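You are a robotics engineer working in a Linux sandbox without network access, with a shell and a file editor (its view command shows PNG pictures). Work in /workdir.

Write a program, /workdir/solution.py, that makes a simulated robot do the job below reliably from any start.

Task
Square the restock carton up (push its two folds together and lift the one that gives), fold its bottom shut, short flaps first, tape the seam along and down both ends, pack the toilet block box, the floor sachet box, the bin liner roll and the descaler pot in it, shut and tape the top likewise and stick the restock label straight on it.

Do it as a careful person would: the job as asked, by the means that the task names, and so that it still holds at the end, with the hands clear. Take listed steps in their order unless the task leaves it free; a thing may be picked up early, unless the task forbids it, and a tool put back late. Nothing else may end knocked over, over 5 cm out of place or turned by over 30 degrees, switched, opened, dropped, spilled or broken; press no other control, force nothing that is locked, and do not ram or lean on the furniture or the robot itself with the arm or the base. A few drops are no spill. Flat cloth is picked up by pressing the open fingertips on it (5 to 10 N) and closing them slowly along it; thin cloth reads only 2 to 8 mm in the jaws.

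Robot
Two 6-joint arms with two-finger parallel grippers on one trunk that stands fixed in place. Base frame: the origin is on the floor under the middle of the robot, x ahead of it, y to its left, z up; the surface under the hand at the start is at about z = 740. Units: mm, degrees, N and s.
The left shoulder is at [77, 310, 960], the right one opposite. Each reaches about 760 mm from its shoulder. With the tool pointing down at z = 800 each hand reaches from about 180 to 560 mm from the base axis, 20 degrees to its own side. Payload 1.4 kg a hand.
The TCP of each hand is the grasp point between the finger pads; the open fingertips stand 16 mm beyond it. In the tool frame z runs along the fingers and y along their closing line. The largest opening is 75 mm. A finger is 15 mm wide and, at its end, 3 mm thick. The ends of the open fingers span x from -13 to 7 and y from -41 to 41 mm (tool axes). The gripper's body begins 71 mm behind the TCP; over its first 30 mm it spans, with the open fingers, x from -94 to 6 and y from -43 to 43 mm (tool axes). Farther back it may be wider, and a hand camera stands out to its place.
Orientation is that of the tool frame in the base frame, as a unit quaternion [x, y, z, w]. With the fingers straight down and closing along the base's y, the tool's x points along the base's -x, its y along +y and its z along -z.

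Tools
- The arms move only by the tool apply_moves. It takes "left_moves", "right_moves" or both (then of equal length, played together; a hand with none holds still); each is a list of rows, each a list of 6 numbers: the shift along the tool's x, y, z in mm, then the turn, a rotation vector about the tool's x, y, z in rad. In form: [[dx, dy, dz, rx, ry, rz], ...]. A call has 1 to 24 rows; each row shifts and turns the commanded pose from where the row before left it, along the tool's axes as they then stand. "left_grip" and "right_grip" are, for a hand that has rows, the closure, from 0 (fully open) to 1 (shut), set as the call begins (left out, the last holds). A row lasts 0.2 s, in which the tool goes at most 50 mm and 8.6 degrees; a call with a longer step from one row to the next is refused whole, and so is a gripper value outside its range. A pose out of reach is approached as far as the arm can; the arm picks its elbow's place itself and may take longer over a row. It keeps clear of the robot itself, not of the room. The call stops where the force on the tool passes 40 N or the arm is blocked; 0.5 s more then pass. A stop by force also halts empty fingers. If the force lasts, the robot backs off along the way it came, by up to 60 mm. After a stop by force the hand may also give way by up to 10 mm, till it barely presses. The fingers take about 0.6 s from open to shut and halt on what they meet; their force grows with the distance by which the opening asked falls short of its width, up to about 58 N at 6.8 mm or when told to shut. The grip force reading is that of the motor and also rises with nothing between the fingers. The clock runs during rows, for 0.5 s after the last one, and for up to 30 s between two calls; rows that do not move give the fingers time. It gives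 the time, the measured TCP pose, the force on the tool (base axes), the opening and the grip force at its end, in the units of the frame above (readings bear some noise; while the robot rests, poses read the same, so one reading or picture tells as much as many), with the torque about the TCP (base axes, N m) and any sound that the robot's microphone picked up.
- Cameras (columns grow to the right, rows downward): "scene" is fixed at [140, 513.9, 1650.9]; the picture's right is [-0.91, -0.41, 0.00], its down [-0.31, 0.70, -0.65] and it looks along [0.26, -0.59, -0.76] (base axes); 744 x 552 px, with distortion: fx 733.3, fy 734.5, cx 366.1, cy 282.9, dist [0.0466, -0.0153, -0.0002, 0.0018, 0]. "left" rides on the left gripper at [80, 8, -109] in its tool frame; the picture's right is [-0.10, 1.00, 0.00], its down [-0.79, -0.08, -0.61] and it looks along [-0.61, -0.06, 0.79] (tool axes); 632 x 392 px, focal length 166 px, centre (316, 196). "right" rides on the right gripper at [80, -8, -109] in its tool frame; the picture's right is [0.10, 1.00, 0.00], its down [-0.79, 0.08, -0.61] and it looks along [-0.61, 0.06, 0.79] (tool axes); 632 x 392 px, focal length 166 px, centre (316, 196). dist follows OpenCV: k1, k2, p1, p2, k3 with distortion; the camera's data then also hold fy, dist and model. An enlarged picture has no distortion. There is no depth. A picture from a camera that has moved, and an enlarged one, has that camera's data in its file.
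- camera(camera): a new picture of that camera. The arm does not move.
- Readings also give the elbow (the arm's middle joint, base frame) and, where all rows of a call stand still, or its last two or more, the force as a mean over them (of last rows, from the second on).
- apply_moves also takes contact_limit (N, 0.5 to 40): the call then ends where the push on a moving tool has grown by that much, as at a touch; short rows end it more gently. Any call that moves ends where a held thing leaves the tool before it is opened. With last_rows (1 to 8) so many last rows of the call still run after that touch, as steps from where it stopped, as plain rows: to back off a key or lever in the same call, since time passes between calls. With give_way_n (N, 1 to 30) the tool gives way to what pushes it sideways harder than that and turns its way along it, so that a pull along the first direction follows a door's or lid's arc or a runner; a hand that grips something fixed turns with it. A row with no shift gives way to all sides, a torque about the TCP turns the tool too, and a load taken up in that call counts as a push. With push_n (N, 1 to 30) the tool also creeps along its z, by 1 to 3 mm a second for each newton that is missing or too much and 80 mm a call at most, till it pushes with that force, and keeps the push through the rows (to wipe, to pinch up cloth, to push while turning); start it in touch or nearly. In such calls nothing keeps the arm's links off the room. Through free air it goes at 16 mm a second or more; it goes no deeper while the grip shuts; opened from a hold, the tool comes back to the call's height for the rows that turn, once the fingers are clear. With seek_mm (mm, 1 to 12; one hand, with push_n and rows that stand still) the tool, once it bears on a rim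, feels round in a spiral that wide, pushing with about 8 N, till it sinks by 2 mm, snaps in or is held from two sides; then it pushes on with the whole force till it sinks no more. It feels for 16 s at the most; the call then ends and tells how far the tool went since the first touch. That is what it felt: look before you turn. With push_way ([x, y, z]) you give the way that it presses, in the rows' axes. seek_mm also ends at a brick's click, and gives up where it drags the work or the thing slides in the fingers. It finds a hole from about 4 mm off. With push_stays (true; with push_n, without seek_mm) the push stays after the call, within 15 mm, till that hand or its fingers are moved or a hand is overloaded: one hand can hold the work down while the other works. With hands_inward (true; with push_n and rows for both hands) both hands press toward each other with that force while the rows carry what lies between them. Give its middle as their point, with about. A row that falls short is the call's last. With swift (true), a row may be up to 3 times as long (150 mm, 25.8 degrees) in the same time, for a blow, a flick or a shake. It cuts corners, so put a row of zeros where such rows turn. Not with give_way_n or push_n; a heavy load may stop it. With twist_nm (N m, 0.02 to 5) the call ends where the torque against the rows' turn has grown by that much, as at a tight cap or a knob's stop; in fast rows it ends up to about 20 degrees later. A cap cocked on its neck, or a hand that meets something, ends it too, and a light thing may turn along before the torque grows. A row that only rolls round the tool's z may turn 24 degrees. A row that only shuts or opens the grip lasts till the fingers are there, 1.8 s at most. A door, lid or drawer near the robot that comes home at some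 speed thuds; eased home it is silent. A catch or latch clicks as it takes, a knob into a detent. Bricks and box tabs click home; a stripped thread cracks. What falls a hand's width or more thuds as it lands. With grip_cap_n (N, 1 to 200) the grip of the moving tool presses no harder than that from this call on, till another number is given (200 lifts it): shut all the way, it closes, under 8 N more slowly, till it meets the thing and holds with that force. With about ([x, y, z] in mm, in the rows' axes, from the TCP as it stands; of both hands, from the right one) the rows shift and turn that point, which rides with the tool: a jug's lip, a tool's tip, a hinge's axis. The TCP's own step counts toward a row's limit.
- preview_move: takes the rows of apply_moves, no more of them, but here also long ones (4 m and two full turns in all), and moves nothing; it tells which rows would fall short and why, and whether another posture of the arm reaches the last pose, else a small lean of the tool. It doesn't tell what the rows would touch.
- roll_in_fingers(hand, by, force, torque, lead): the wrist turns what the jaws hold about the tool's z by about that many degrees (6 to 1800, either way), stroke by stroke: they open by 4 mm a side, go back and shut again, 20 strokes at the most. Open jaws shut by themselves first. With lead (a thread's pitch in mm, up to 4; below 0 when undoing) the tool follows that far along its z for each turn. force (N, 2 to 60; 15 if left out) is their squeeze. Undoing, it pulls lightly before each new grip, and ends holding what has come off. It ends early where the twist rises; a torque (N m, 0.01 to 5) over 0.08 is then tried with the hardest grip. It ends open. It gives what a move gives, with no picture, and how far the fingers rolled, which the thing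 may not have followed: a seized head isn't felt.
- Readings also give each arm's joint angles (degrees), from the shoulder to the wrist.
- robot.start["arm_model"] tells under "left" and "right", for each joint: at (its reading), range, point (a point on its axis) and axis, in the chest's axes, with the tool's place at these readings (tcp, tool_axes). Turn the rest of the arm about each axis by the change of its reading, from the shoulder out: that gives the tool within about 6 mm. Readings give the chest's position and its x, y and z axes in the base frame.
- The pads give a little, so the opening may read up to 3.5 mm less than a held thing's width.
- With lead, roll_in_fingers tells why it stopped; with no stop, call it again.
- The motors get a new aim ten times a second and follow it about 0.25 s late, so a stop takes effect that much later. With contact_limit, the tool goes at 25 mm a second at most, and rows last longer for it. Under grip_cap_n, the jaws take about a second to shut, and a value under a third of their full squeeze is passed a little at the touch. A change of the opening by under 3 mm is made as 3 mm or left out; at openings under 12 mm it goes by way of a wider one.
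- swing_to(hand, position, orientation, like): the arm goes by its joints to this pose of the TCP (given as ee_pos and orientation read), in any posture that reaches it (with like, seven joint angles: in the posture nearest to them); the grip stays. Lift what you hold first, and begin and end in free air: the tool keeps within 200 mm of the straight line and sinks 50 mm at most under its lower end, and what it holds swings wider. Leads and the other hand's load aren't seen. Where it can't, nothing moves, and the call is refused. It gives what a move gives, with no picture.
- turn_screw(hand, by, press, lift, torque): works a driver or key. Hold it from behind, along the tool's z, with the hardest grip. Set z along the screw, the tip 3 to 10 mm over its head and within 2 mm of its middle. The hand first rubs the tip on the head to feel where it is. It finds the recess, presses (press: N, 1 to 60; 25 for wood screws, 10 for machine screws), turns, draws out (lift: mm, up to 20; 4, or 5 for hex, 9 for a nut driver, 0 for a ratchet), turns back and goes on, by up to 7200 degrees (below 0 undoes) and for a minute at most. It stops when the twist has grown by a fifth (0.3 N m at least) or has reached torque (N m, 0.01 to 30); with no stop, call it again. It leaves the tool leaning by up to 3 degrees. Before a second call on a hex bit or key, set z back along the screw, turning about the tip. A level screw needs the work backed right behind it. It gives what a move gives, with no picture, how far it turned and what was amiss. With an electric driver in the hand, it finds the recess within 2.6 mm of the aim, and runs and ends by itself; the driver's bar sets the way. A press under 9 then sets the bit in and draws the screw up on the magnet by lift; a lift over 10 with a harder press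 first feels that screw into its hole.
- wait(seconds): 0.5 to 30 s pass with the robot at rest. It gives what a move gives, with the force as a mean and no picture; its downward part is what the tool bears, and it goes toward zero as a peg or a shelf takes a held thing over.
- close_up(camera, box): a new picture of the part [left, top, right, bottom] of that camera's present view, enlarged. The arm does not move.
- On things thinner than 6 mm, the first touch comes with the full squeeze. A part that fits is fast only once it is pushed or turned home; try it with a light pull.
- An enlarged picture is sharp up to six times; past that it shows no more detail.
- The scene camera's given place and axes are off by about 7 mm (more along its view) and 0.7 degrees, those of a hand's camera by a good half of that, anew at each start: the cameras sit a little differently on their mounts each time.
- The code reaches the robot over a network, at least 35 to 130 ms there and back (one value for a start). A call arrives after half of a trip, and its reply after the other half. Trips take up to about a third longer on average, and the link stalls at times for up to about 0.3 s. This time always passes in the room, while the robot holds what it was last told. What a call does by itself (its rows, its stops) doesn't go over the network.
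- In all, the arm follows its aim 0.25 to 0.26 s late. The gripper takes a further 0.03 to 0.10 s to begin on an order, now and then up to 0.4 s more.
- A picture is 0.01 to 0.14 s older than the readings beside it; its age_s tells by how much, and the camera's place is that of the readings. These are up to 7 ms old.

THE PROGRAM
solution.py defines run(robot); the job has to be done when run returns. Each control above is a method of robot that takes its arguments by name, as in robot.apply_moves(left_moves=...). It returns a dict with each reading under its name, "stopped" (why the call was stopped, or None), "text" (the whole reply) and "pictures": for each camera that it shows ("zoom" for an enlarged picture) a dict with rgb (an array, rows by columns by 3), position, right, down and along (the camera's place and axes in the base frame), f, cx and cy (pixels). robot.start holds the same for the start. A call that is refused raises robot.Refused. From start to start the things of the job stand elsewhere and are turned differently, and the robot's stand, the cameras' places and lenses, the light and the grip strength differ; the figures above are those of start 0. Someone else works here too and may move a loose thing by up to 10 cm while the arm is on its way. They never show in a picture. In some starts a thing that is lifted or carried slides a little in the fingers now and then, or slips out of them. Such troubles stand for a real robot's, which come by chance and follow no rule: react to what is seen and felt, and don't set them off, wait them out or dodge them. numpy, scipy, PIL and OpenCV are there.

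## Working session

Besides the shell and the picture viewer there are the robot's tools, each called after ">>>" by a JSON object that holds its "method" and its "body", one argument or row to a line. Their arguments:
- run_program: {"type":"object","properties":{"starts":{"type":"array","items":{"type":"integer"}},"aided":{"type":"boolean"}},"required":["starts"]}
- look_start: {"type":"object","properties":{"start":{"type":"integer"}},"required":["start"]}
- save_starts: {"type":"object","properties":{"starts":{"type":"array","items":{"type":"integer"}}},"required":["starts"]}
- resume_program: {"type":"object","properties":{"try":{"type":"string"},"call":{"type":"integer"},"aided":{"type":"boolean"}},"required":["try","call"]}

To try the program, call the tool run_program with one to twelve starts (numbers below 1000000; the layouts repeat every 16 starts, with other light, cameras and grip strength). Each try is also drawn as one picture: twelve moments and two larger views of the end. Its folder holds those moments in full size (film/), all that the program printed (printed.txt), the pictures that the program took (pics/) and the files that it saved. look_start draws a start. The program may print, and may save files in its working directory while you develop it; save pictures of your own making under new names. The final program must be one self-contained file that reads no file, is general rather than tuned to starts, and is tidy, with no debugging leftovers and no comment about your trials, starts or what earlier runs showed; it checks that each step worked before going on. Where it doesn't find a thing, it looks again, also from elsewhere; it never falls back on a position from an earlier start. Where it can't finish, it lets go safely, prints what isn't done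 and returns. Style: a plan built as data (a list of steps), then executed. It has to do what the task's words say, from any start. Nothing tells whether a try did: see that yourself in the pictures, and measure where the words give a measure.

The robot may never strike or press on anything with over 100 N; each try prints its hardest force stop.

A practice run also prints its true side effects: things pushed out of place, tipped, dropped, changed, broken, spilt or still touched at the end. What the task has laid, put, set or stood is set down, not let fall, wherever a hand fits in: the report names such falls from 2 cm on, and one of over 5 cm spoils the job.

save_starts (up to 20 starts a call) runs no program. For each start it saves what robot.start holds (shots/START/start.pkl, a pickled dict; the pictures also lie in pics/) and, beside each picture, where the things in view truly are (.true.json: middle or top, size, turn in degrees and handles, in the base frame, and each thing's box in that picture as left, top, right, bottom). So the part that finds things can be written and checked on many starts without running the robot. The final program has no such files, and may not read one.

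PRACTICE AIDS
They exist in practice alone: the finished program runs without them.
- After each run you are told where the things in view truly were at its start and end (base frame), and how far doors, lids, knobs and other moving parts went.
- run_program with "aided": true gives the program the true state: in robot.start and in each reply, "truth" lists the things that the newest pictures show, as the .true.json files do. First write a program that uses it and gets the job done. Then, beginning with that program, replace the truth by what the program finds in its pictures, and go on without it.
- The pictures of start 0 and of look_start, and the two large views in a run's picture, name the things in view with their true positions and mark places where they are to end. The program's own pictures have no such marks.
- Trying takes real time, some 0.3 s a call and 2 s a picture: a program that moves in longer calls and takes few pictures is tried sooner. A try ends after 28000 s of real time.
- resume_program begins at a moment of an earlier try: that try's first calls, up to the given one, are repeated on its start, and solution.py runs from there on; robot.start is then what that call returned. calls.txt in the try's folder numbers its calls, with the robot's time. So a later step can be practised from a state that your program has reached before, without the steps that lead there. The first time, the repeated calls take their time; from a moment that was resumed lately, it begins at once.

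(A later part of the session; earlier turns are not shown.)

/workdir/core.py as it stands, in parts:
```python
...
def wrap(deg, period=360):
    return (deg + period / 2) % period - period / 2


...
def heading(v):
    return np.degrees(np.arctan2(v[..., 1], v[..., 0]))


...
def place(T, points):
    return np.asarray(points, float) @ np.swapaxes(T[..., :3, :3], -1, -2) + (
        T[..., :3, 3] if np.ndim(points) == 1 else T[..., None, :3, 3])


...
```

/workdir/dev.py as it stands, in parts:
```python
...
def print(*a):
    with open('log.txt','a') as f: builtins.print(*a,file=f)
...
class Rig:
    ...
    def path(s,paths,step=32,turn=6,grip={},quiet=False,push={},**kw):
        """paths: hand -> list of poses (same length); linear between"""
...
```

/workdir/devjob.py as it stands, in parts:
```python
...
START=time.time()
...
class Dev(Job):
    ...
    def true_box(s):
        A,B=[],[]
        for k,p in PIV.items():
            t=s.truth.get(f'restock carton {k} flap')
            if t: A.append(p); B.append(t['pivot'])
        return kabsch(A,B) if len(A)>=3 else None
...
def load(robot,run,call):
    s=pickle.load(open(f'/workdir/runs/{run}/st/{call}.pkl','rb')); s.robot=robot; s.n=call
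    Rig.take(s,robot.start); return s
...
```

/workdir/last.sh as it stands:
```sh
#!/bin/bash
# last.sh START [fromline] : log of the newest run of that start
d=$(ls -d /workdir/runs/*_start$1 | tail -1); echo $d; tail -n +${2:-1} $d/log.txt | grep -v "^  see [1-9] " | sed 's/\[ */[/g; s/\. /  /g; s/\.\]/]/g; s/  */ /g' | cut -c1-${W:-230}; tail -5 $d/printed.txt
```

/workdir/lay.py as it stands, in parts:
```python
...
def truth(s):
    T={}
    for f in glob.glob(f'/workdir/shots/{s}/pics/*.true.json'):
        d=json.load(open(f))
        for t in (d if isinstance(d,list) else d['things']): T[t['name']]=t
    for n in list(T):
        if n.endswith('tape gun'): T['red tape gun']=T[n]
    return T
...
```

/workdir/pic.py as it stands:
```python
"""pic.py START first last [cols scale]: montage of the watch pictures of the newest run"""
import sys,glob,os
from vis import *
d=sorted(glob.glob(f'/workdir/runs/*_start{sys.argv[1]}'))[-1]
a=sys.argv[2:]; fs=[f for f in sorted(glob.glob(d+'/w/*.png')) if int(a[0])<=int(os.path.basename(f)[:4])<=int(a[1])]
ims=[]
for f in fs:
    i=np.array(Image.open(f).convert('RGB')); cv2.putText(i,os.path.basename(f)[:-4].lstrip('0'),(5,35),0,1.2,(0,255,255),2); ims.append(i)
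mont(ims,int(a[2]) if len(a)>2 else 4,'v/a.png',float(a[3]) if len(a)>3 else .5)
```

```bash
cd /workdir; ./last.sh 14 | grep -n "" | sed -n '/##### 11/,$p' | cut -d: -f2- | cut -c1-200 | grep -v "^clamped\|^ \[.*lB9[0-9] lT0 lW\(88\|9.\) rB9" | head -100
```

```text
##### 11 lay the carton on its side t 408.9 call 196 cpu 16 real 1085
 turn the carton left score 1.01 room 18.0 z [0.7 -0.6 -0.3]
 turn the carton right score 0.46 z [0.1 0.9 -0.5] [0.1 0.9 -0.5]
 [457 -123 891] hd 132 z [-18 -16 -97] bB90 fB90 fT-2 lB90 lT-1 lW88 rB90 rT1 rW88
 [418 -154 829] hd 126 z [-81 -59 0] bB90 fB90 fT-2 lB90 lT-1 lW88 rB90 rT1 rW88
PRINT Could not lay the carton on its side: the carton has slipped from between the hands.
!!!!! TROUBLE Failed('the carton has slipped from between the hands') [655, 281, 26]
trouble #207 t429 | l [383 -50 960] err [10 -9 18] F[-3 2 3] w30 | r [474 -246 942] err [-10 19 0] F[4 -3 -2] w0
 [418 -154 829] hd 126 z [-81 -59 0] bB90 fB90 fT-2 lB90 lT-1 lW88 rB90 rT1 rW88
 see 14 carton 1 [422 -152 825] 126 [70 25] ERR [3 2 -4] -0.5
 see 15 carton 2 [422 -154 825] 126 [67 36] ERR [4 0 -4] -0.1
##### 11 lay the carton on its side t 456.0 call 220 cpu 19 real 1187
##### 12 stand it on its bottom t 456.0 call 220 cpu 19 real 1187
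 stand up right score 1.6 top 80 z [0.6 0.4 -0.7]
 see 16 carton 1 [421 -155 825] 126 [61 19] ERR [2 -1 -4] -0.3
 see 17 carton 1 [417 -150 825] 126 [50 35] ERR [-2 4 -4] -0.8
pinched #229 t478 | l [304 452 992] err [-0 1 4] F[1 -1 -1] w50 | r [472 -112 966] err [0 0 -2] F[-2 -0 0] w3
 [477 -112 840] hd 126 z [-60 -44 67] bT5 fB90 fT-2 lB90 lT-1 lW88 rB90 rT1 rW88
tipped #232 t484 | l [304 452 992] err [0 1 4] F[0 -0 -1] w50 | r [492 -122 916] err [-3 -2 -4] F[-8 -2 -3] w3
 [425 -137 810] hd 101 z [-21 -4 98] bT5 fB90 fT-2 lB90 lT-1 lW88 rB90 rT1 rW88
 see 18 carton 1 [439 -133 793] 103 [66 26] ERR [6 3 1] 1.6
##### 13 pack the toilet block box t 492.9 call 238 cpu 21 real 1273
 pack toilet block box score 1.06 right
 see 19 toilet block box 1 [257 -322 760] 99 [72 64] ERR [-1 -2 0] 0.2
gripped #244 t506 | l [304 453 992] err [0 1 5] F[0 -0 -0] w50 | r [256 -348 755] err [-5 -0 -3] F[-0 -2 2] w52
 [431 -137 793] hd 101 z [-1 -1 100] bB90 bT5 bW92 fB90 lB90 rB90 rT1 rW88 ('toile', [256.0, -320.0, 760.0], 98.0, 0) ('floor', [438.0, 177.0, 758.0], 60.0, 0) ('bin l', [518.0, 317.0, 758.0], 11.0, 0
 see 20 carton 1 [441 -136 793] 102 [0 14] ERR [8 -0 1] 0.6
 see 21 carton 1 [439 -137 793] 101 [65 25] ERR [7 -1 1] 0.4
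lowered #254 t528 | l [304 453 993] err [-0 1 5] F[1 -1 0] w50 | r [458 -61 772] err [-5 -2 -5] F[-0 -1 0] w52
 [432 -136 793] hd 101 z [0 0 100] bB90 bT5 bW92 fB90 fT-2 lB90 lT-1 lW88 rB90 ('toile', [461.0, -93.0, 778.0], -80.0, 24) ('floor', [438.0, 177.0, 758.0], 60.0, 0) ('bin l', [518.0, 317.0, 758.0], 11
 >> 257 531.1 ['stopped in row 3 (right hand): the held thing left the tool; the commanded pose is now the measured one']
PRINT Could not pack the toilet block box: the robot stopped: stopped in row 3 (right hand): the held thing left the tool; the commanded pose is now the measured one.
!!!!! TROUBLE Failed('the robot stopped: stopped in row 3 (right hand): the held thing left the tool; the commanded pose is now the measured one') [655, 389, 276, 407, 35, 387]
trouble #258 t531 | l [304 453 993] err [0 0 0] F[-0 -0 -0] w50 | r [454 -60 801] err [0 0 0] F[-1 -0 -2] w59
 [432 -136 793] hd 101 z [0 0 100] bB90 bT5 bW92 fB90 fT-2 lB90 lT-1 lW88 rB90
 see 22 carton 1 [438 -137 793] 104 [67 32] ERR [6 -1 1] 2.4
##### 13 pack the toilet block box t 548.7 call 268 cpu 24 real 1387
 in carton toilet block box 1
##### 14 pack the floor sachet box t 548.7 call 268 cpu 24 real 1387
 pack floor sachet box score 0.82 left
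 see 23 floor sachet box 1 [438 176 758] 60 [76 59] ERR [-0 -1 0] 0.2
gripped #274 t562 | l [440 184 752] err [-2 -0 -3] F[-0 1 2] w48 | r [304 -452 989] err [-0 -0 1] F[0 1 -2] w75
 [432 -136 792] hd 101 z [-1 -1 100] bT5 fB90 lB90 lT-1 lW88 rT1 rW88 ('toile', [462.0, -90.0, 767.0], -75.0, 0) ('floor', [436.0, 178.0, 758.0], 61.0, 0) ('bin l', [518.0, 317.0, 758.0], 11.0, 0) ('d
 see 24 carton 2 [440 -135 793] 101 [57 29] ERR [8 1 1] -0.1
lowered #284 t582 | l [495 -192 774] err [-0 -1 3] F[-4 2 2] w48 | r [304 -452 991] err [-0 -1 3] F[1 -0 -0] w75
 [432 -137 793] hd 101 z [-0 -0 100] bB90 bT5 bW92 fB90 fT-2 lB90 rB90 rT1 rW88 ('toile', [462.0, -89.0, 767.0], -74.0, 0) ('floor', [487.0, -181.0, 778.0], -69.0, 19) ('bin l', [518.0, 317.0, 758.0],
 >> 287 586.1 ['stopped in row 3 (left hand): the held thing left the tool; the commanded pose is now the measured one']
PRINT Could not pack the floor sachet box: the robot stopped: stopped in row 3 (left hand): the held thing left the tool; the commanded pose is now the measured one.
!!!!! TROUBLE Failed('the robot stopped: stopped in row 3 (left hand): the held thing left the tool; the commanded pose is now the measured one') [655, 389, 276, 407, 35, 387]
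trouble #288 t586 | l [495 -191 807] err [0 0 0] F[1 -1 0] w55 | r [304 -452 991] err [0 0 0] F[-1 0 1] w75
 [432 -137 793] hd 101 z [-0 -0 100] bB90 bT5 bW92 fB90 fT-2 lB90 rB90 rT1 rW88
 see 25 carton 1 [442 -138 793] 105 [72 31] ERR [5 -2 1] 2.0
##### 14 pack the floor sachet box t 604.0 call 298 cpu 27 real 1501
 in carton floor sachet box 1
##### 15 pack the bin liner roll t 604.0 call 298 cpu 27 real 1501
 carry bin liner roll score 0.67 left [305 130] 80
 see 26 bin liner roll 1 [521 315 758] -169 [76 51] ERR [3 -2 0] -0.4
gripped #304 t616 | l [521 315 748] err [-2 -0 -3] F[-2 0 1] w44 | r [304 -452 990] err [-0 -0 3] F[0 -0 -2] w75
 [436 -137 792] hd 102 z [-0 0 100] bT5 bW92 lT-1 lW88 rB90 rT1 rW88 ('toile', [465.0, -87.0, 767.0], -72.0, 0) ('floor', [497.0, -177.0, 765.0], -66.0, 0) ('bin l', [518.0, 317.0, 758.0], 11.0, 0) ('
lowered #309 t625 | l [302 128 750] err [-3 0 -1] F[-1 -1 1] w44 | r [304 -452 991] err [0 -0 3] F[1 0 -2] w75
 [437 -136 793] hd 103 z [-0 -0 100] bB90 bW92 fB90 lB90 lT-1 lW88 rT1 ('toile', [465.0, -87.0, 767.0], -72.0, 0) ('floor', [497.0, -177.0, 765.0], -66.0, 0) ('bin l', [304.0, 133.0, 760.0], -100.0, 1
 pack bin liner roll score 0.6 right
 see 27 bin liner roll 1 [302 139 758] 80 [74 46] ERR [-1 5 0] 0.5
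gripped #319 t647 | l [302 454 989] err [-2 3 1] F[0 -0 -1] w68 | r [299 128 750] err [-1 -0 -1] F[-4 -7 2] w44
 [437 -135 792] hd 103 z [-0 -0 100] bB90 bT5 bW92 fB90 fT-2 lB90 lT-1 lW88 ('toile', [465.0, -87.0, 767.0], -72.0, 0) ('floor', [497.0, -177.0, 765.0], -66.0, 0) ('bin l', [304.0, 134.0, 758.0], -100
 see 28 carton 1 [421 -143 793] 104 [48 17] ERR [-15 -7 0] 0.7
 see 29 carton 1 [438 -140 793] 105 [62 28] ERR [1 -4 1] 2.4
lowered #328 t662 | l [302 454 990] err [-2 3 2] F[-0 0 -1] w68 | r [414 -120 759] err [-1 -1 -2] F[5 2 -2] w44
 [436 -136 793] hd 103 z [-0 -0 100] bB90 bT5 bW92 fB90 lB90 lT-1 lW88 rB90 rW88 ('toile', [465.0, -87.0, 767.0], -72.0, 0) ('floor', [497.0, -177.0, 765.0], -66.0, 0) ('bin l', [412.0, -116.0, 771.0]
packed #332 t667 | l [302 454 990] err [-2 3 2] F[-0 -0 -0] w68 | r [440 -131 992] err [-0 -0 -2] F[-3 -2 -5] w51
 [436 -136 792] hd 103 z [0 0 100] bB90 bT5 bW92 fB90 fT-2 lT-1 lW88 rT1 rW88 ('toile', [467.0, -87.0, 767.0], -72.0, 0) ('floor', [497.0, -177.0, 765.0], -66.0, 0) ('bin l', [415.0, -116.0, 765.0], -
 in carton bin liner roll 0.4
##### 16 pack the descaler pot t 666.8 call 333 cpu 31 real 1631
 pack descaler pot score 0.85 left
 see 30 descaler pot 1 [268 241 760] -4 [80 64] ERR [-1 -6 0] -78.7
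gripped #339 t682 | l [269 232 759] err [-3 0 -2] F[-1 2 4] w50 | r [303 -453 988] err [-1 -2 0] F[2 -0 2] w51
 [436 -136 792] hd 102 z [-1 -1 100] bT5 bW92 lB90 lT-1 lW88 rT1 rW88 ('toile', [467.0, -87.0, 767.0], -72.0, 0) ('floor', [497.0, -177.0, 765.0], -66.0, 0) ('bin l', [415.0, -116.0, 765.0], -76.0, 3)
 see 31 carton 2 [448 -135 793] 102 [73 26] ERR [11 0 1] -0.6
lowered #351 t708 | l [443 -212 778] err [-0 -2 6] F[5 -5 0] w50 | r [302 -453 988] err [-2 -2 -0] F[1 -1 0] w51
 [436 -136 793] hd 103 z [-0 -0 100] bB90 bT5 bW92 fB90 fT-2 lB90 rB90 rT1 rW88 ('toile', [467.0, -87.0, 767.0], -72.0, 0) ('floor', [497.0, -177.0, 765.0], -66.0, 0) ('bin l', [414.0, -114.0, 765.0],
packed #355 t714 | l [449 -210 1006] err [-0 1 -5] F[1 -0 -3] w59 | r [301 -453 988] err [-3 -2 0] F[1 -1 1] w51
 [437 -136 792] hd 103 z [0 0 100] bB90 bT5 bW92 fB90 fT-2 lT-1 rB90 rT1 rW88 ('toile', [467.0, -87.0, 767.0], -71.0, 0) ('floor', [503.0, -177.0, 765.0], -71.0, 0) ('bin l', [414.0, -114.0, 765.0], -
 in carton descaler pot 0.0
 see 32 descaler pot 2 [445 -206 760] -4 [89 40] ERR [5 -11 -8] -67.1
##### 17 lay the tape gun ready t 716.8 call 358 cpu 35 real 1740
##### 18 fold the short top flaps in t 716.8 call 358 cpu 35 real 1740
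 fold a short flap left score 0.79 z [0.5 -0.4 -0.8] [0.5 -0.4 -0.8]
 fold a short flap right score 1.0 z [0.1 0.6 -0.8] [0.1 0.6 -0.8]
 >> 362 733.3 ['stopped in row 24 (right hand): the arm was blocked (hand on something outside); the commanded pose is now the measured one']
PRINT Could not fold the short top flaps in: the robot stopped: stopped in row 24 (right hand): the arm was blocked (hand on something outside); the commanded pose is now the measured one.
!!!!! TROUBLE Failed('the robot stopped: stopped in row 24 (right hand): the arm was blocked (hand on something outside); the commanded pose is now the measured one') [655, 318, 35, 387]
trouble #363 t733 | l [461 -23 853] err [0 0 0] F[0 -0 1] w0 | r [574 -270 909] err [0 0 0] F[-1 -2 3] w0
 [496 -156 792] hd 116 z [0 0 100] bT5 fT-2 lB90 lT1 lW88 rB90 rT2 rW88
 see 33 carton 1 [499 -162 793] 117 [71 37] ERR [3 -1 1] 1.4
##### 18 fold the short top flaps in t 755.4 call 374 cpu 36 real 1816
 fold a short flap left score 0.77 z [0.2 -0.7 -0.7] [0.1 -0.6 -0.8]
 fold a short flap right score 1.17 z [0.2 0.3 -0.9] [0 0.4 -0.9]
 >> 377 771.1 ['stopped in row 24 (left hand): the force on the tool passed its limit at 40 N (the readings are from after the stop); the commanded pose is now the measured one']
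PRINT Could not fold the short top flaps in: the robot stopped: stopped in row 24 (left hand): the force on the tool passed its limit at 40 N (the readings are from after the stop); the commanded pose
!!!!! TROUBLE Failed('the robot stopped: stopped in row 24 (left hand): the force on the tool passed its limit at 40 N (the readings are from after the stop); the commanded pose is now the measured on
```

```bash
cd /workdir; for s in 2 3; do ./last.sh $s | sed -n '/##### 11/,$p' | cut -c1-170 | head -9; done; ./last.sh 9 | sed -n '/##### 11/,$p' | cut -c1-190 | grep -v "^ \[.*toile\|^PRINT\|>>" | head -64
```

```text
##### 11 lay the carton on its side t 350.8 call 175 cpu 14 real 994
 turn the carton left score 0.58 room 15.0 z [0.8 -0.4 -0.4]
 turn the carton right score 0.56 z [0.3 0.9 -0.3] [0.3 0.9 -0.3]
 >> 179 364.6 ["left hand out of reach, approached as far as the arm can: row 2 (row 2: the arm would meet the robot's body; short by 6.0 mm and 0.0 degrees)"]
PRINT Could not lay the carton on its side: the robot stopped: a pose was out of reach.
!!!!! TROUBLE Failed('the robot stopped: a pose was out of reach') [655, 281, 19, 35, 387]
trouble #182 t366 | l [276 -74 887] err [0 -0 0] F[-1 -0 -1] w30 | r [493 -267 883] err [0 -1 -0] F[-2 0 1] w0
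 [425 -127 876] hd 138 z [-0 -0 -100] bB90 fB90 fT2 lB90 lT0 lW88 rB90 rT0 rW88
 see 13 carton 1 [423 -124 876] 138 [72 35] ERR [-2 3 -0] 0.2
##### 11 lay the carton on its side t 358.3 call 174 cpu 15 real 987
 turn the carton left score 0.58 room 18.0 z [0.8 -0.4 -0.4]
 turn the carton right score 0.54 z [0.3 0.9 -0.3] [0.3 0.9 -0.3]
 >> 178 373.2 ["left hand out of reach, approached as far as the arm can: row 3 (row 3: the arm would meet the robot's body; short by 7.0 mm and 0.0 degrees)"]
PRINT Could not lay the carton on its side: the robot stopped: a pose was out of reach.
!!!!! TROUBLE Failed('the robot stopped: a pose was out of reach') [655, 281, 19, 35, 387]
trouble #181 t375 | l [282 -77 881] err [0 0 0] F[0 0 0] w30 | r [498 -267 872] err [0 -0 0] F[2 -2 -1] w0
 [428 -126 876] hd 139 z [-0 -0 -100] bB90 fB90 fT2 lB90 lT0 lW88 rB90 rT0 rW88
 see 13 carton 1 [424 -125 876] 139 [72 34] ERR [-4 2 -0] 0.1
##### 11 lay the carton on its side t 399.0 call 204 cpu 16 real 1086
 turn the carton left score 1.01 room 22.0 z [0.8 -0.5 -0.3]
 turn the carton right score 0.5 z [0.3 0.9 -0.3] [0.3 0.9 -0.3]
clamped 249 #211 t414 | l [364 -70 901] err [1 1 1] F[-4 2 -3] w30 | r [522 -262 891] err [-1 1 -9] F[9 -9 -4] w0
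 [491 -126 892] hd 131 z [-17 -15 -97] bB90 bW92 fB90 fT1 lB90 lT0 lW88 rB90 rW88
clamped 248 #214 t418 | l [405 -42 938] err [-2 1 -4] F[-7 7 -0] w30 | r [510 -267 935] err [-1 3 -7] F[5 -5 -2] w0
 [497 -136 895] hd 116 z [-73 -36 -58] bB90 bT0 bW92 fB90 fT1 lB90 lT0 lW88 rW88
clamped 246 #217 t421 | l [438 -29 924] err [1 -1 2] F[-3 6 1] w30 | r [505 -266 917] err [-1 2 -5] F[2 -7 1] w0
 [472 -146 862] hd 106 z [-95 -27 15] bB90 bT0 bW92 fB90 fT1 lB90 lT0 lW88 rT0
set down #220 t425 | l [459 6 920] err [-0 0 -0] F[5 -2 -4] w30 | r [539 -267 906] err [-0 -1 -3] F[-4 4 -1] w0
 [495 -131 829] hd 100 z [-99 -17 0] bB90 bW92 fB90 fT1 lB90 lT0 lW88 rT0 rW88
 see 17 carton 2 [494 -132 825] 100 [64 40] ERR [-1 -1 -4] 0.1
##### 12 stand it on its bottom t 426.6 call 223 cpu 18 real 1168
 stand up right score 1.57 top 70 z [0.7 0.1 -0.7]
 see 18 carton 1 [493 -126 825] 100 [47 28] ERR [-3 4 -4] -0.4
pinched #231 t450 | l [306 452 990] err [2 1 3] F[0 0 -1] w30 | r [558 -117 964] err [-1 -0 -4] F[-2 1 -0] w3
 [560 -120 839] hd 101 z [-70 -13 70] bT0 fB90 fT0 lB90 lT0 lW88 rB90 rT0 rW88
tipped #234 t456 | l [306 453 991] err [2 1 3] F[1 1 -2] w30 | r [490 -128 936] err [-3 -1 -7] F[-7 -2 -3] w3
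 [440 -143 820] hd 101 z [-35 -6 94] bT0 fB90 fT-1 lB90 lT0 lW88 rB90 rT0 rW88
 see 19 carton 1 [456 -138 793] 100 [63 32] ERR [-4 1 1] -0.0
##### 13 pack the toilet block box t 466.4 call 240 cpu 20 real 1260
 pack toilet block box score 1.06 right
 see 20 toilet block box 1 [395 182 760] 61 [78 69] ERR [1 3 0] -0.4
gripped #245 t477 | l [306 453 992] err [2 2 4] F[0 0 0] w30 | r [407 204 756] err [-1 -1 -2] F[-0 -2 2] w52
 see 21 carton 1 [463 -140 793] 99 [0 24] ERR [2 -1 0] -1.2
 see 22 carton 1 [459 -140 793] 99 [55 31] ERR [-1 -1 0] -0.9
lowered #254 t492 | l [306 453 992] err [2 2 4] F[0 0 -1] w30 | r [482 -65 772] err [-4 -3 -5] F[-0 -1 2] w52
!!!!! TROUBLE Failed('the robot stopped: stopped in row 3 (right hand): the held thing left the tool; the commanded pose is now the measured one') [655, 389, 276, 407, 35, 387]
trouble #258 t496 | l [306 453 992] err [0 0 0] F[-1 1 -0] w30 | r [473 -64 797] err [0 0 0] F[0 -0 1] w59
 [460 -139 793] hd 100 z [0 0 100] bB90 bT0 bW92 fB90 fT-1 lB90 lT0 lW88 rB90
 see 23 carton 1 [460 -135 793] 100 [57 37] ERR [0 5 1] 0.2
##### 13 pack the toilet block box t 513.6 call 268 cpu 23 real 1364
 in carton toilet block box 1
##### 14 pack the floor sachet box t 513.6 call 268 cpu 23 real 1364
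 pack floor sachet box score 0.82 left
 see 24 floor sachet box 1 [618 219 758] 160 [76 61] ERR [2 -6 0] -1.0
gripped #274 t527 | l [625 215 753] err [-1 -1 -2] F[-1 -0 2] w48 | r [302 -451 987] err [-2 0 -1] F[2 -2 1] w75
 see 25 carton 2 [454 -141 793] 100 [66 40] ERR [-6 -2 1] 0.3
lowered #283 t543 | l [508 -199 773] err [-1 -1 2] F[-3 3 3] w48 | r [301 -451 987] err [-3 1 -1] F[2 -1 0] w75
packed #287 t549 | l [487 -194 1000] err [1 -0 -5] F[6 -7 1] w55 | r [301 -451 986] err [-3 1 -1] F[2 -2 1] w75
 in carton floor sachet box 0.27
##### 15 pack the bin liner roll t 548.8 call 288 cpu 25 real 1449
 carry bin liner roll score 0.7 left [395 85] 40
 see 26 bin liner roll 1 [509 160 758] -146 [74 50] ERR [1 -1 0] -0.8
gripped #294 t560 | l [508 164 748] err [-3 3 -3] F[-7 2 2] w44 | r [301 -450 986] err [-3 1 -1] F[2 -0 0] w75
lowered #300 t572 | l [392 82 750] err [-1 -1 -1] F[-1 0 3] w44 | r [301 -450 986] err [-3 1 -1] F[1 -1 1] w75
 pack bin liner roll score 0.59 right
 see 27 bin liner roll 1 [398 94 758] 42 [73 49] ERR [2 5 0] 0.6
gripped #310 t594 | l [302 452 987] err [-2 0 -0] F[2 2 1] w68 | r [400 99 751] err [-3 1 -1] F[3 3 2] w44
 see 28 carton 1 [462 -141 793] 99 [11 23] ERR [2 -3 0] -0.7
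 see 29 carton 1 [458 -138 793] 100 [49 23] ERR [-2 1 1] -0.4
lowered #319 t610 | l [302 452 987] err [-3 0 -1] F[1 2 1] w68 | r [431 -96 789] err [-2 -3 26] F[0 -2 11] w44
!!!!! TROUBLE Failed('something is in the way of the bin liner roll') [655, 389, 271]
trouble #321 t613 | l [301 452 987] err [-3 0 -1] F[2 2 0] w68 | r [455 -99 990] err [0 0 -4] F[-4 -2 -5] w44
 [460 -139 792] hd 100 z [0 -0 100] bB90 bT0 bW92 fT-1 lB90 lT0 lW88 rT0 rW88
lowered #331 t626 | l [300 452 1004] err [0 -0 0] F[-0 -1 0] w75 | r [402 98 753] err [-1 -0 0] F[-0 -1 2] w44
 [461 -138 792] hd 101 z [0 0 100] bB90 bT0 bW92 fB90 fT-1 lB90 lT0 lW88
 see 30 carton 1 [458 -138 793] 100 [54 35] ERR [-2 2 1] -0.2
##### 15 pack the bin liner roll t 643.1 call 338 cpu 29 real 1647
 pack bin liner roll score 0.66 right
 see 31 bin liner roll 1 [400 92 758] 42 [71 51] ERR [5 2 0] 0.1
gripped #343 t654 | l [300 452 1004] err [0 -0 0] F[0 0 -0] w75 | r [415 105 750] err [-1 -1 -3] F[-1 0 1] w44
 see 32 carton 1 [464 -138 793] 101 [16 22] ERR [3 -0 0] 0.1
 see 33 carton 1 [460 -139 793] 99 [50 33] ERR [-0 0 0] -1.2
```

```bash
cd /workdir; ./last.sh 5 | cut -c1-190 | grep -v "^PRINT\|>>" | head -60; cat runs/062_start14/printed.txt | tail; ls runs/062_start14
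```

```text
/workdir/runs/062_start5
##### 0 find the things t 0.0 call 0 cpu 0 real 0
##### 1 make room for the carton t 0.0 call 0 cpu 0 real 0
 station [440 -130] flat [13.9 20.7 0 0 0 0.5]
 carry toilet block box score 0.89 right [-55 -545] 160
gripped #6 t13 | l [305 451 986] err [0 -1 -2] F[3 2 1] w75 | r [489 9 756] err [-0 -0 -0] F[2 2 2] w52
 [270 -206 715] hd 33 z [55 -84 -0] bB0 bT0 bW178 fB0 fT0 lB0 lT0 lW2
lowered #13 t28 | l [304 451 986] err [-0 -1 -2] F[2 1 2] w75 | r [-61 -541 760] err [-0 2 3] F[0 2 7] w52
 bB0 bT0 bW178
 carry bin liner roll score 0.61 right [125 -770] 0
gripped #23 t49 | l [303 451 986] err [-1 -1 -2] F[2 0 1] w75 | r [654 -12 755] err [-0 -3 -1] F[2 2 2] w44
 [310 -179 809] hd 33 z [54 -84 -0] fB0 fT0 lB0 lT0 lW2
lowered #30 t66 | l [303 451 985] err [-1 -1 -2] F[1 1 1] w75 | r [133 -773 759] err [-2 -3 3] F[2 6 2] w44
 bT0
 shove both score 1.24
clamped 276 #41 t95 | l [280 -31 749] err [9 -5 8] F[3 -3 -0] w0 | r [460 -241 744] err [4 -6 3] F[-4 -4 1] w0
 [273 -206 715] hd 36 z [59 -81 0] bB0 bT0 bW178 fB0 fT0 lB0 lT0 lW2
clamped 276 #44 t97 | l [251 -34 748] err [13 -1 7] F[2 -2 2] w0 | r [469 -204 744] err [-0 -18 3] F[-1 -8 5] w0
 [271 -209 715] hd 45 z [70 -71 0] bB0 bT0 bW178 fB0 fT0 lB0 lT0 lW2
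 station [440 -130] flat [0 0 0 0 0 0.3]
 shove both score 0.63
clamped 284 #55 t121 | l [230 -28 745] err [-5 15 4] F[-4 6 4] w0 | r [456 -199 745] err [-8 2 4] F[-6 -3 5] w0
 [271 -209 715] hd 52 z [79 -62 0] bB0 bT0 bW178 fB0 fT0 lB0 lT0 lW2
!!!!! TROUBLE Failed('the carton has slipped from between the hands') [655, 130, 59, 49, 26]
trouble #56 t121 | l [230 -28 745] err [-5 15 4] F[-4 6 4] w0 | r [456 -199 745] err [-8 2 4] F[-6 -3 5] w0
 [271 -209 715] hd 52 z [79 -62 0] bB0 bT0 bW178 fB0 fT0 lB0 lT0 lW2
##### 1 make room for the carton t 147.0 call 70 cpu 18 real 337
 station [440 -130] flat [-0 0 0 0 0 0.3]
 shove both score -1.0
!!!!! TROUBLE Failed('the hands cannot reach to slide the flat carton') [655, 130, 59, 48]
trouble #71 t147 | l [206 80 904] err [-1 -1 -1] F[2 2 1] w20 | r [248 -225 1055] err [-1 -1 0] F[-0 -1 2] w20
 [262 -205 715] hd 51 z [78 -63 -0] bB0 bT0 bW178 fB0 fT0 lB0 lT0 lW2
##### 1 make room for the carton t 174.2 call 84 cpu 25 real 401
 carry tape gun score 0.95 right [300 -660] 0
gripped #91 t188 | l [305 453 987] err [1 1 -1] F[1 -1 -2] w40 | r [104 -545 756] err [-1 2 -1] F[0 3 2] w22
 [251 -218 747] hd 51 z [78 -62 0] bB0 bT0 bW178 fT0
lowered #96 t194 | l [305 453 987] err [1 1 -0] F[0 -0 -2] w40 | r [101 -626 758] err [-4 0 1] F[1 -2 -2] w22
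 bB0 bT0 bW178
 station [440 -130] flat [-0 0 0 0 0 0.3]
 shove both score -0.81
!!!!! TROUBLE Failed('the hands cannot reach to slide the flat carton') [655, 130, 59, 48]
trouble #100 t198 | l [305 453 988] err [1 2 0] F[1 -0 -1] w40 | r [104 -624 821] err [-1 3 -0] F[-0 1 -2] w60
 bB0 bT0 bW178
##### 1 make room for the carton t 218.3 call 110 cpu 32 real 502
 station [440 -130] flat [0 0 0 0 0 0.3]
 shove both score -0.79
!!!!! TROUBLE Failed('the hands cannot reach to slide the flat carton') [655, 130, 59, 48]
trouble #111 t218 | l [244 45 929] err [-1 1 -3] F[0 0 1] w60 | r [302 -452 988] err [-2 -0 0] F[-0 -1 -2] w75
 [260 -198 725] hd 40 z [73 -68 -12] bT0 bW178 fB0 fT0 lB0 lT0 lW2
 see 10 flat carton 2 [303 -152 742] 52 [59 39] ERR [-2 -0 0] 0.7
##### 1 make room for the carton t 237.4 call 121 cpu 39 real 549
 station [440 -130] flat [0 0 0 0 0 0.3]
 shove both score -0.22
!!!!! TROUBLE Failed('the hands cannot reach to slide the flat carton') [655, 130, 59, 48]
trouble #122 t237 | l [259 69 883] err [0 -0 -2] F[-0 0 2] w75 | r [300 -452 1009] err [-0 -0 0] F[-0 1 -0] w75
 [260 -198 725] hd 40 z [73 -68 -12] bT0 bW178 fB0 fT0 lB0 lT0 lW2
 see 11 flat carton 2 [302 -153 742] 52 [60 39] ERR [-3 -1 0] 0.8
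all.txt
calls.txt
film
film.png
log.txt
pics
printed.txt
see
solution.py
st
w
```

```bash
cd /workdir; cat > q2.py <<'E'
"""q2.py RUN START: goods in the carton's frame at each watch of the packing"""
import sys,glob,pickle,os
from devjob import *
d=f'runs/{sys.argv[1]}_start{sys.argv[2]}'
for f in sorted(glob.glob(d+'/w/*.png')):
    n=int(os.path.basename(f)[:4]); tag=os.path.basename(f)[5:-4]
    if tag not in('lowered','packed','trouble','free'): continue
    s=pickle.load(open(f'{d}/st/{n}.pkl','rb')); T=s.true_box()
    if T is None or T[2,2]<.9 or s.k<13: continue
    I=np.linalg.inv(T); out=[]
    for g in GOODS:
        t=next((t for k,t in s.truth.items() if k.endswith(g)),None)
        if t:
            p=place(I,np.array(t['centre']))
            if abs(p[0])<130 and abs(p[1])<100: out.append(f"{g[:5]} {p.round()} y{wrap(t['yaw']-heading(T[:3,0]),180):.0f} t{t['tilt']}")
    print(n,tag,'box err',(I@s.box)[:2,3].round(),round(heading((I@s.box)[:3,0])),*out)
E
python3 q2.py 062 9; python3 q2.py 062 14; python3 pic.py 9 254 330 4 .5; cp v/a.png v/b.png
```

```text
254 lowered box err [-1.  1.] -1 toile [ 41. -30. -14.] y-1 t22
258 trouble box err [-1.  1.] -1 toile [ 43. -24. -25.] y1 t0
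283 lowered box err [-1.  6.] 0 toile [ 44. -24. -26.] y1 t0 floor [-54. -36. -20.] y10 t19
287 packed box err [-1.  7.] 0 toile [ 43. -24. -25.] y1 t0 floor [-54. -41. -27.] y11 t0
300 lowered box err [-1.  7.] 0 toile [ 43. -24. -26.] y0 t0 floor [-55. -40. -28.] y10 t0
319 lowered box err [0. 3.] -1 toile [ 44. -25. -25.] y1 t0 floor [-55. -41. -28.] y11 t0 bin l [37. 24.  6.] y-1 t3
321 trouble box err [1. 2.] 0 toile [ 44. -25. -25.] y1 t0 floor [-54. -41. -27.] y11 t0 bin l [ 34.   3. 208.] y-1 t20
331 lowered box err [0. 3.] -1 toile [ 43. -25. -25.] y0 t0 floor [-55. -40. -27.] y10 t0
353 lowered box err [-0.  1.] -1 toile [ 44. -26. -25.] y2 t0 floor [-55. -41. -28.] y11 t0 bin l [45. 15.  8.] y-1 t5
355 trouble box err [0. 0.] -1 toile [ 44. -26. -25.] y2 t0 floor [-54. -41. -27.] y11 t0 bin l [ 32.   7. 213.] y-2 t20
365 lowered box err [-0.  1.] -1 toile [ 43. -26. -25.] y1 t0 floor [-55. -40. -27.] y10 t0
386 lowered box err [-0.  1.] -1 toile [ 44. -27. -25.] y2 t0 floor [-55. -41. -28.] y11 t0 bin l [43. 15.  7.] y-1 t6
388 trouble box err [0. 1.] -1 toile [ 45. -27. -25.] y2 t0 floor [-54. -41. -27.] y11 t0 bin l [ 34.  10. 207.] y-1 t16
398 lowered box err [-0.  2.] -1 toile [ 44. -27. -25.] y1 t0 floor [-55. -40. -27.] y10 t0
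420 lowered box err [0. 1.] -1 toile [ 44. -29. -25.] y2 t0 floor [-55. -41. -28.] y11 t0 bin l [43. 14.  7.] y-2 t5
422 trouble box err [0. 0.] -1 toile [ 44. -29. -25.] y1 t0 floor [-54. -41. -27.] y11 t0 bin l [ 33.  11. 210.] y-1 t15
432 lowered box err [-0.  1.] -1 toile [ 43. -29. -25.] y0 t0 floor [-55. -40. -27.] y10 t0
453 lowered box err [-0.  0.] -1 toile [ 45. -30. -25.] y1 t0 floor [-55. -41. -28.] y11 t0 bin l [41. 13.  6.] y-1 t5
455 trouble box err [ 0. -0.] -1 toile [ 45. -30. -25.] y1 t0 floor [-54. -41. -27.] y11 t0 bin l [ 33.   8. 208.] y-1 t15
254 lowered box err [-2. -7.] 0 toile [ 37. -37. -14.] y-1 t24
258 trouble box err [-2. -7.] 0 toile [ 39. -38. -25.] y4 t0
284 lowered box err [ 0. -8.] 0 toile [ 41. -39. -26.] y5 t0 floor [-54. -46. -15.] y10 t19
288 trouble box err [ 0. -8.] 0 toile [ 42. -39. -26.] y5 t0 floor [-53. -51. -28.] y12 t0
309 lowered box err [-4. -5.] 2 toile [ 41. -38. -26.] y5 t0 floor [-54. -50. -28.] y11 t0
328 lowered box err [-4. -1.] 2 toile [ 42. -39. -26.] y5 t0 floor [-53. -50. -28.] y11 t0 bin l [ 25.  19. -22.] y2 t3
332 packed box err [-4. -0.] 2 toile [ 41. -41. -25.] y5 t0 floor [-54. -50. -27.] y11 t0 bin l [ 24.  16. -27.] y1 t3
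351 lowered box err [ -1. -12.] -1 toile [ 41. -41. -26.] y5 t0 floor [-53. -50. -28.] y11 t0 bin l [ 27.  17. -28.] y3 t3 desca [-58.   9. -15.] y-43 t4
355 packed box err [ -1. -11.] -1 toile [ 41. -41. -25.] y6 t0 floor [-55. -55. -27.] y6 t0 bin l [ 27.  17. -27.] y3 t3 desca [-58.  10. -24.] y-40 t3
363 trouble box err [41. 34.] -14 toile [ 41. -39. -25.] y6 t0 floor [-55. -55. -27.] y6 t0 bin l [ 27.  18. -27.] y3 t3 desca [-58.  12. -23.] y-39 t3
378 trouble box err [26. 10.] -4 toile [ 42. -39. -25.] y6 t0 floor [-54. -55. -27.] y6 t0 bin l [ 27.  18. -27.] y3 t3 desca [-59.  12. -23.] y-39 t3
392 trouble box err [2. 1.] -1 toile [ 43. -39. -25.] y6 t0 floor [-54. -55. -27.] y6 t0 bin l [ 27.  18. -27.] y3 t3 desca [-59.  12. -23.] y-39 t3
```

View /workdir/v/b.png

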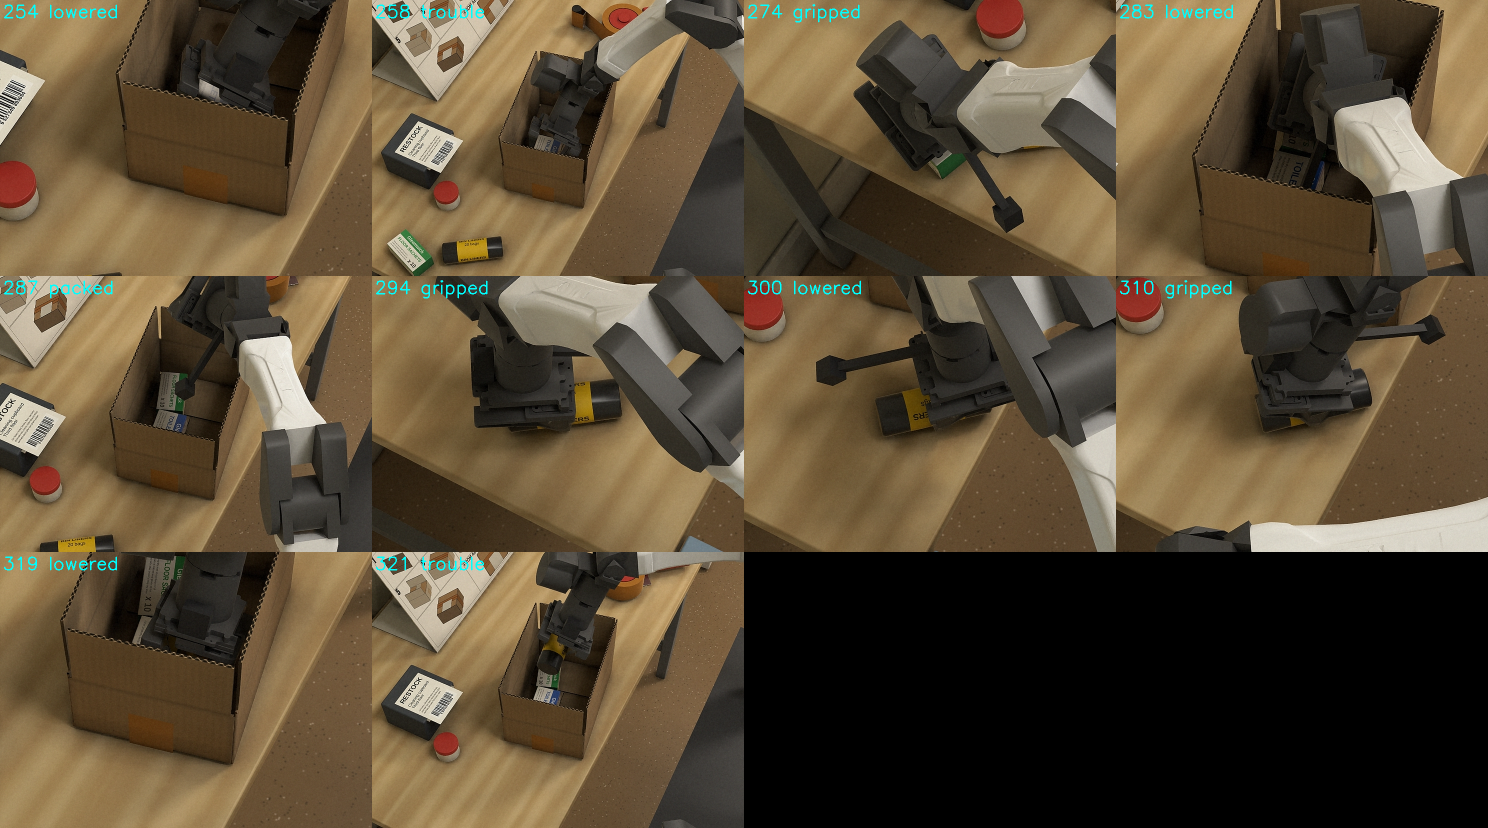

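```bash
cd /workdir; python3 pic.py 5 41 71 3 .65; for s in 1 10; do ./last.sh $s | sed -n '/shove/,/##### 2/p' | cut -c1-150 | grep -v "^PRINT" | head -30; done
```

```text
 shove both score 1.13
clamped 399 #34 t64 | l [363 -20 757] err [13 -22 16] F[-1 -1 2] w0 | r [534 -381 745] err [5 -5 4] F[-8 -2 2] w0
 [534 -132 715] hd 118 z [88 47 -0] bB0 bT0 bW178 fB0 fT0 lB0 lT0 lW2
clamped 399 #37 t66 | l [387 26 756] err [14 -20 15] F[2 -2 2] w0 | r [503 -355 746] err [3 -3 5] F[11 -6 -1] w0
 [542 -112 754] hd 117 z [91 40 14] bB0 bW178 fB0 fT0 lB0 lT0 lW2 rB0
 station [470 -130] flat [-0 0 0 0 0 -0]
##### 2 square the carton up t 75.7 call 45 cpu 7 real 182
 shove both score 0.34
clamped 390 #82 t155 | l [324 -201 761] err [8 -28 20] F[1 -1 1] w0 | r [422 -578 748] err [6 0 7] F[-6 2 4] w0
 [467 -353 725] hd 95 z [87 26 -42] bB0 bW178 fB0 lB0 lT0 lW2 rB0 rW2
!!!!! TROUBLE Failed('the carton has slipped from between the hands') [655, 130, 59, 49, 26]
trouble #83 t155 | l [324 -201 761] err [8 -28 20] F[1 -1 1] w0 | r [422 -578 748] err [6 0 7] F[-6 2 4] w0
 [467 -353 725] hd 95 z [87 26 -42] bB0 bW178 fB0 lB0 lT0 lW2 rB0 rW2
 see 12 flat carton 1 [446 -257 742] 104 [66 41] ERR [-2 5 0] 0.7
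##### 1 make room for the carton t 175.5 call 94 cpu 45 real 414
 station [420 -140] flat [48.6 -11.8 0 0 0 -0.3]
 shove both score 1.24
clamped 398 #101 t195 | l [323 -171 760] err [7 -30 19] F[1 -4 1] w0 | r [403 -561 748] err [15 -8 7] F[6 -7 2] w0
 [458 -335 726] hd 92 z [88 22 -42] bB0 bW178 fB0 lB0 lT0 lW2 rB0 rW2
clamped 398 #104 t198 | l [338 -130 759] err [7 -30 18] F[2 -5 1] w0 | r [371 -527 748] err [22 -9 7] F[6 -7 1] w0
 [450 -316 768] hd 103 z [91 3 41] bB0 bW178 fB0 lB0 lW2 rB0 rT0 rW2
 see 13 flat carton 2 [453 -217 742] 90 [71 48] ERR [2 -2 0] 0.0
 station [420 -140] flat [0 0 0 0 0 0]
##### 2 square the carton up t 206.0 call 109 cpu 49 real 483
```

View /workdir/v/a.png

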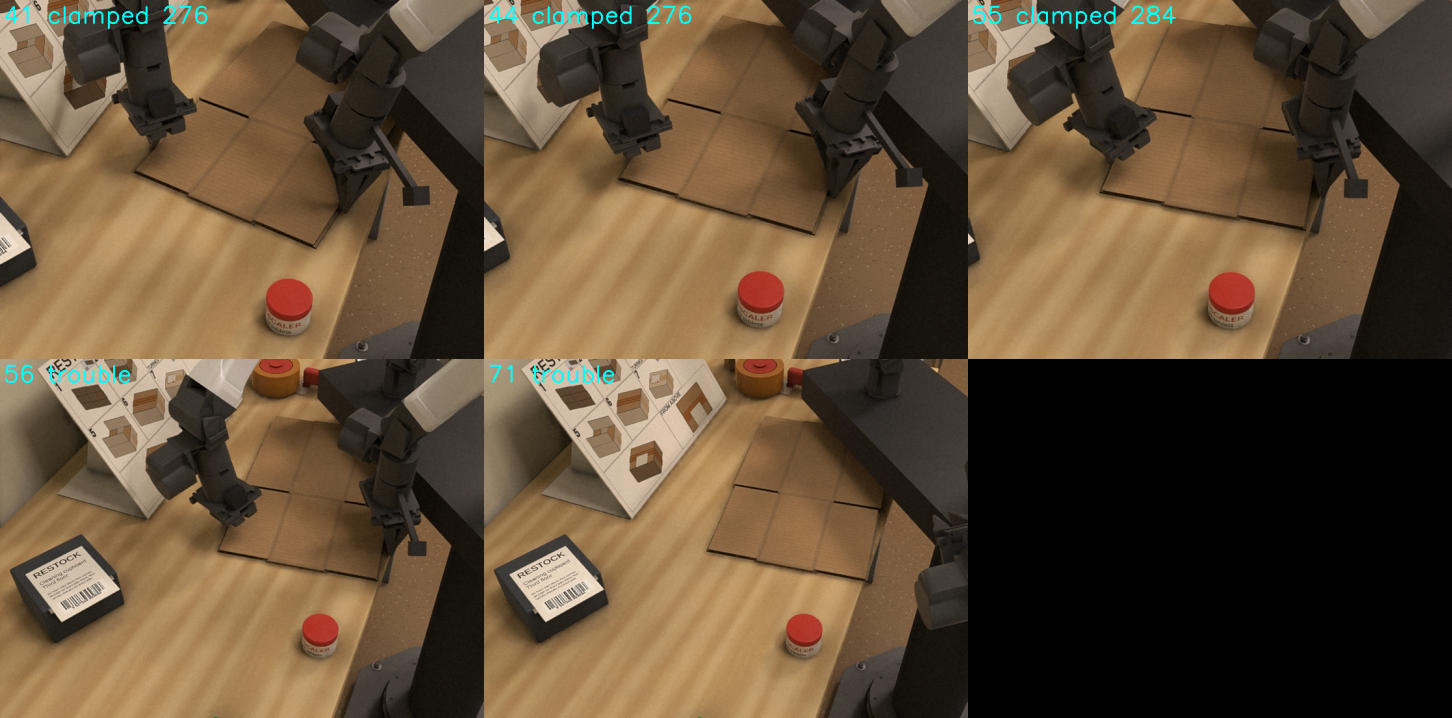

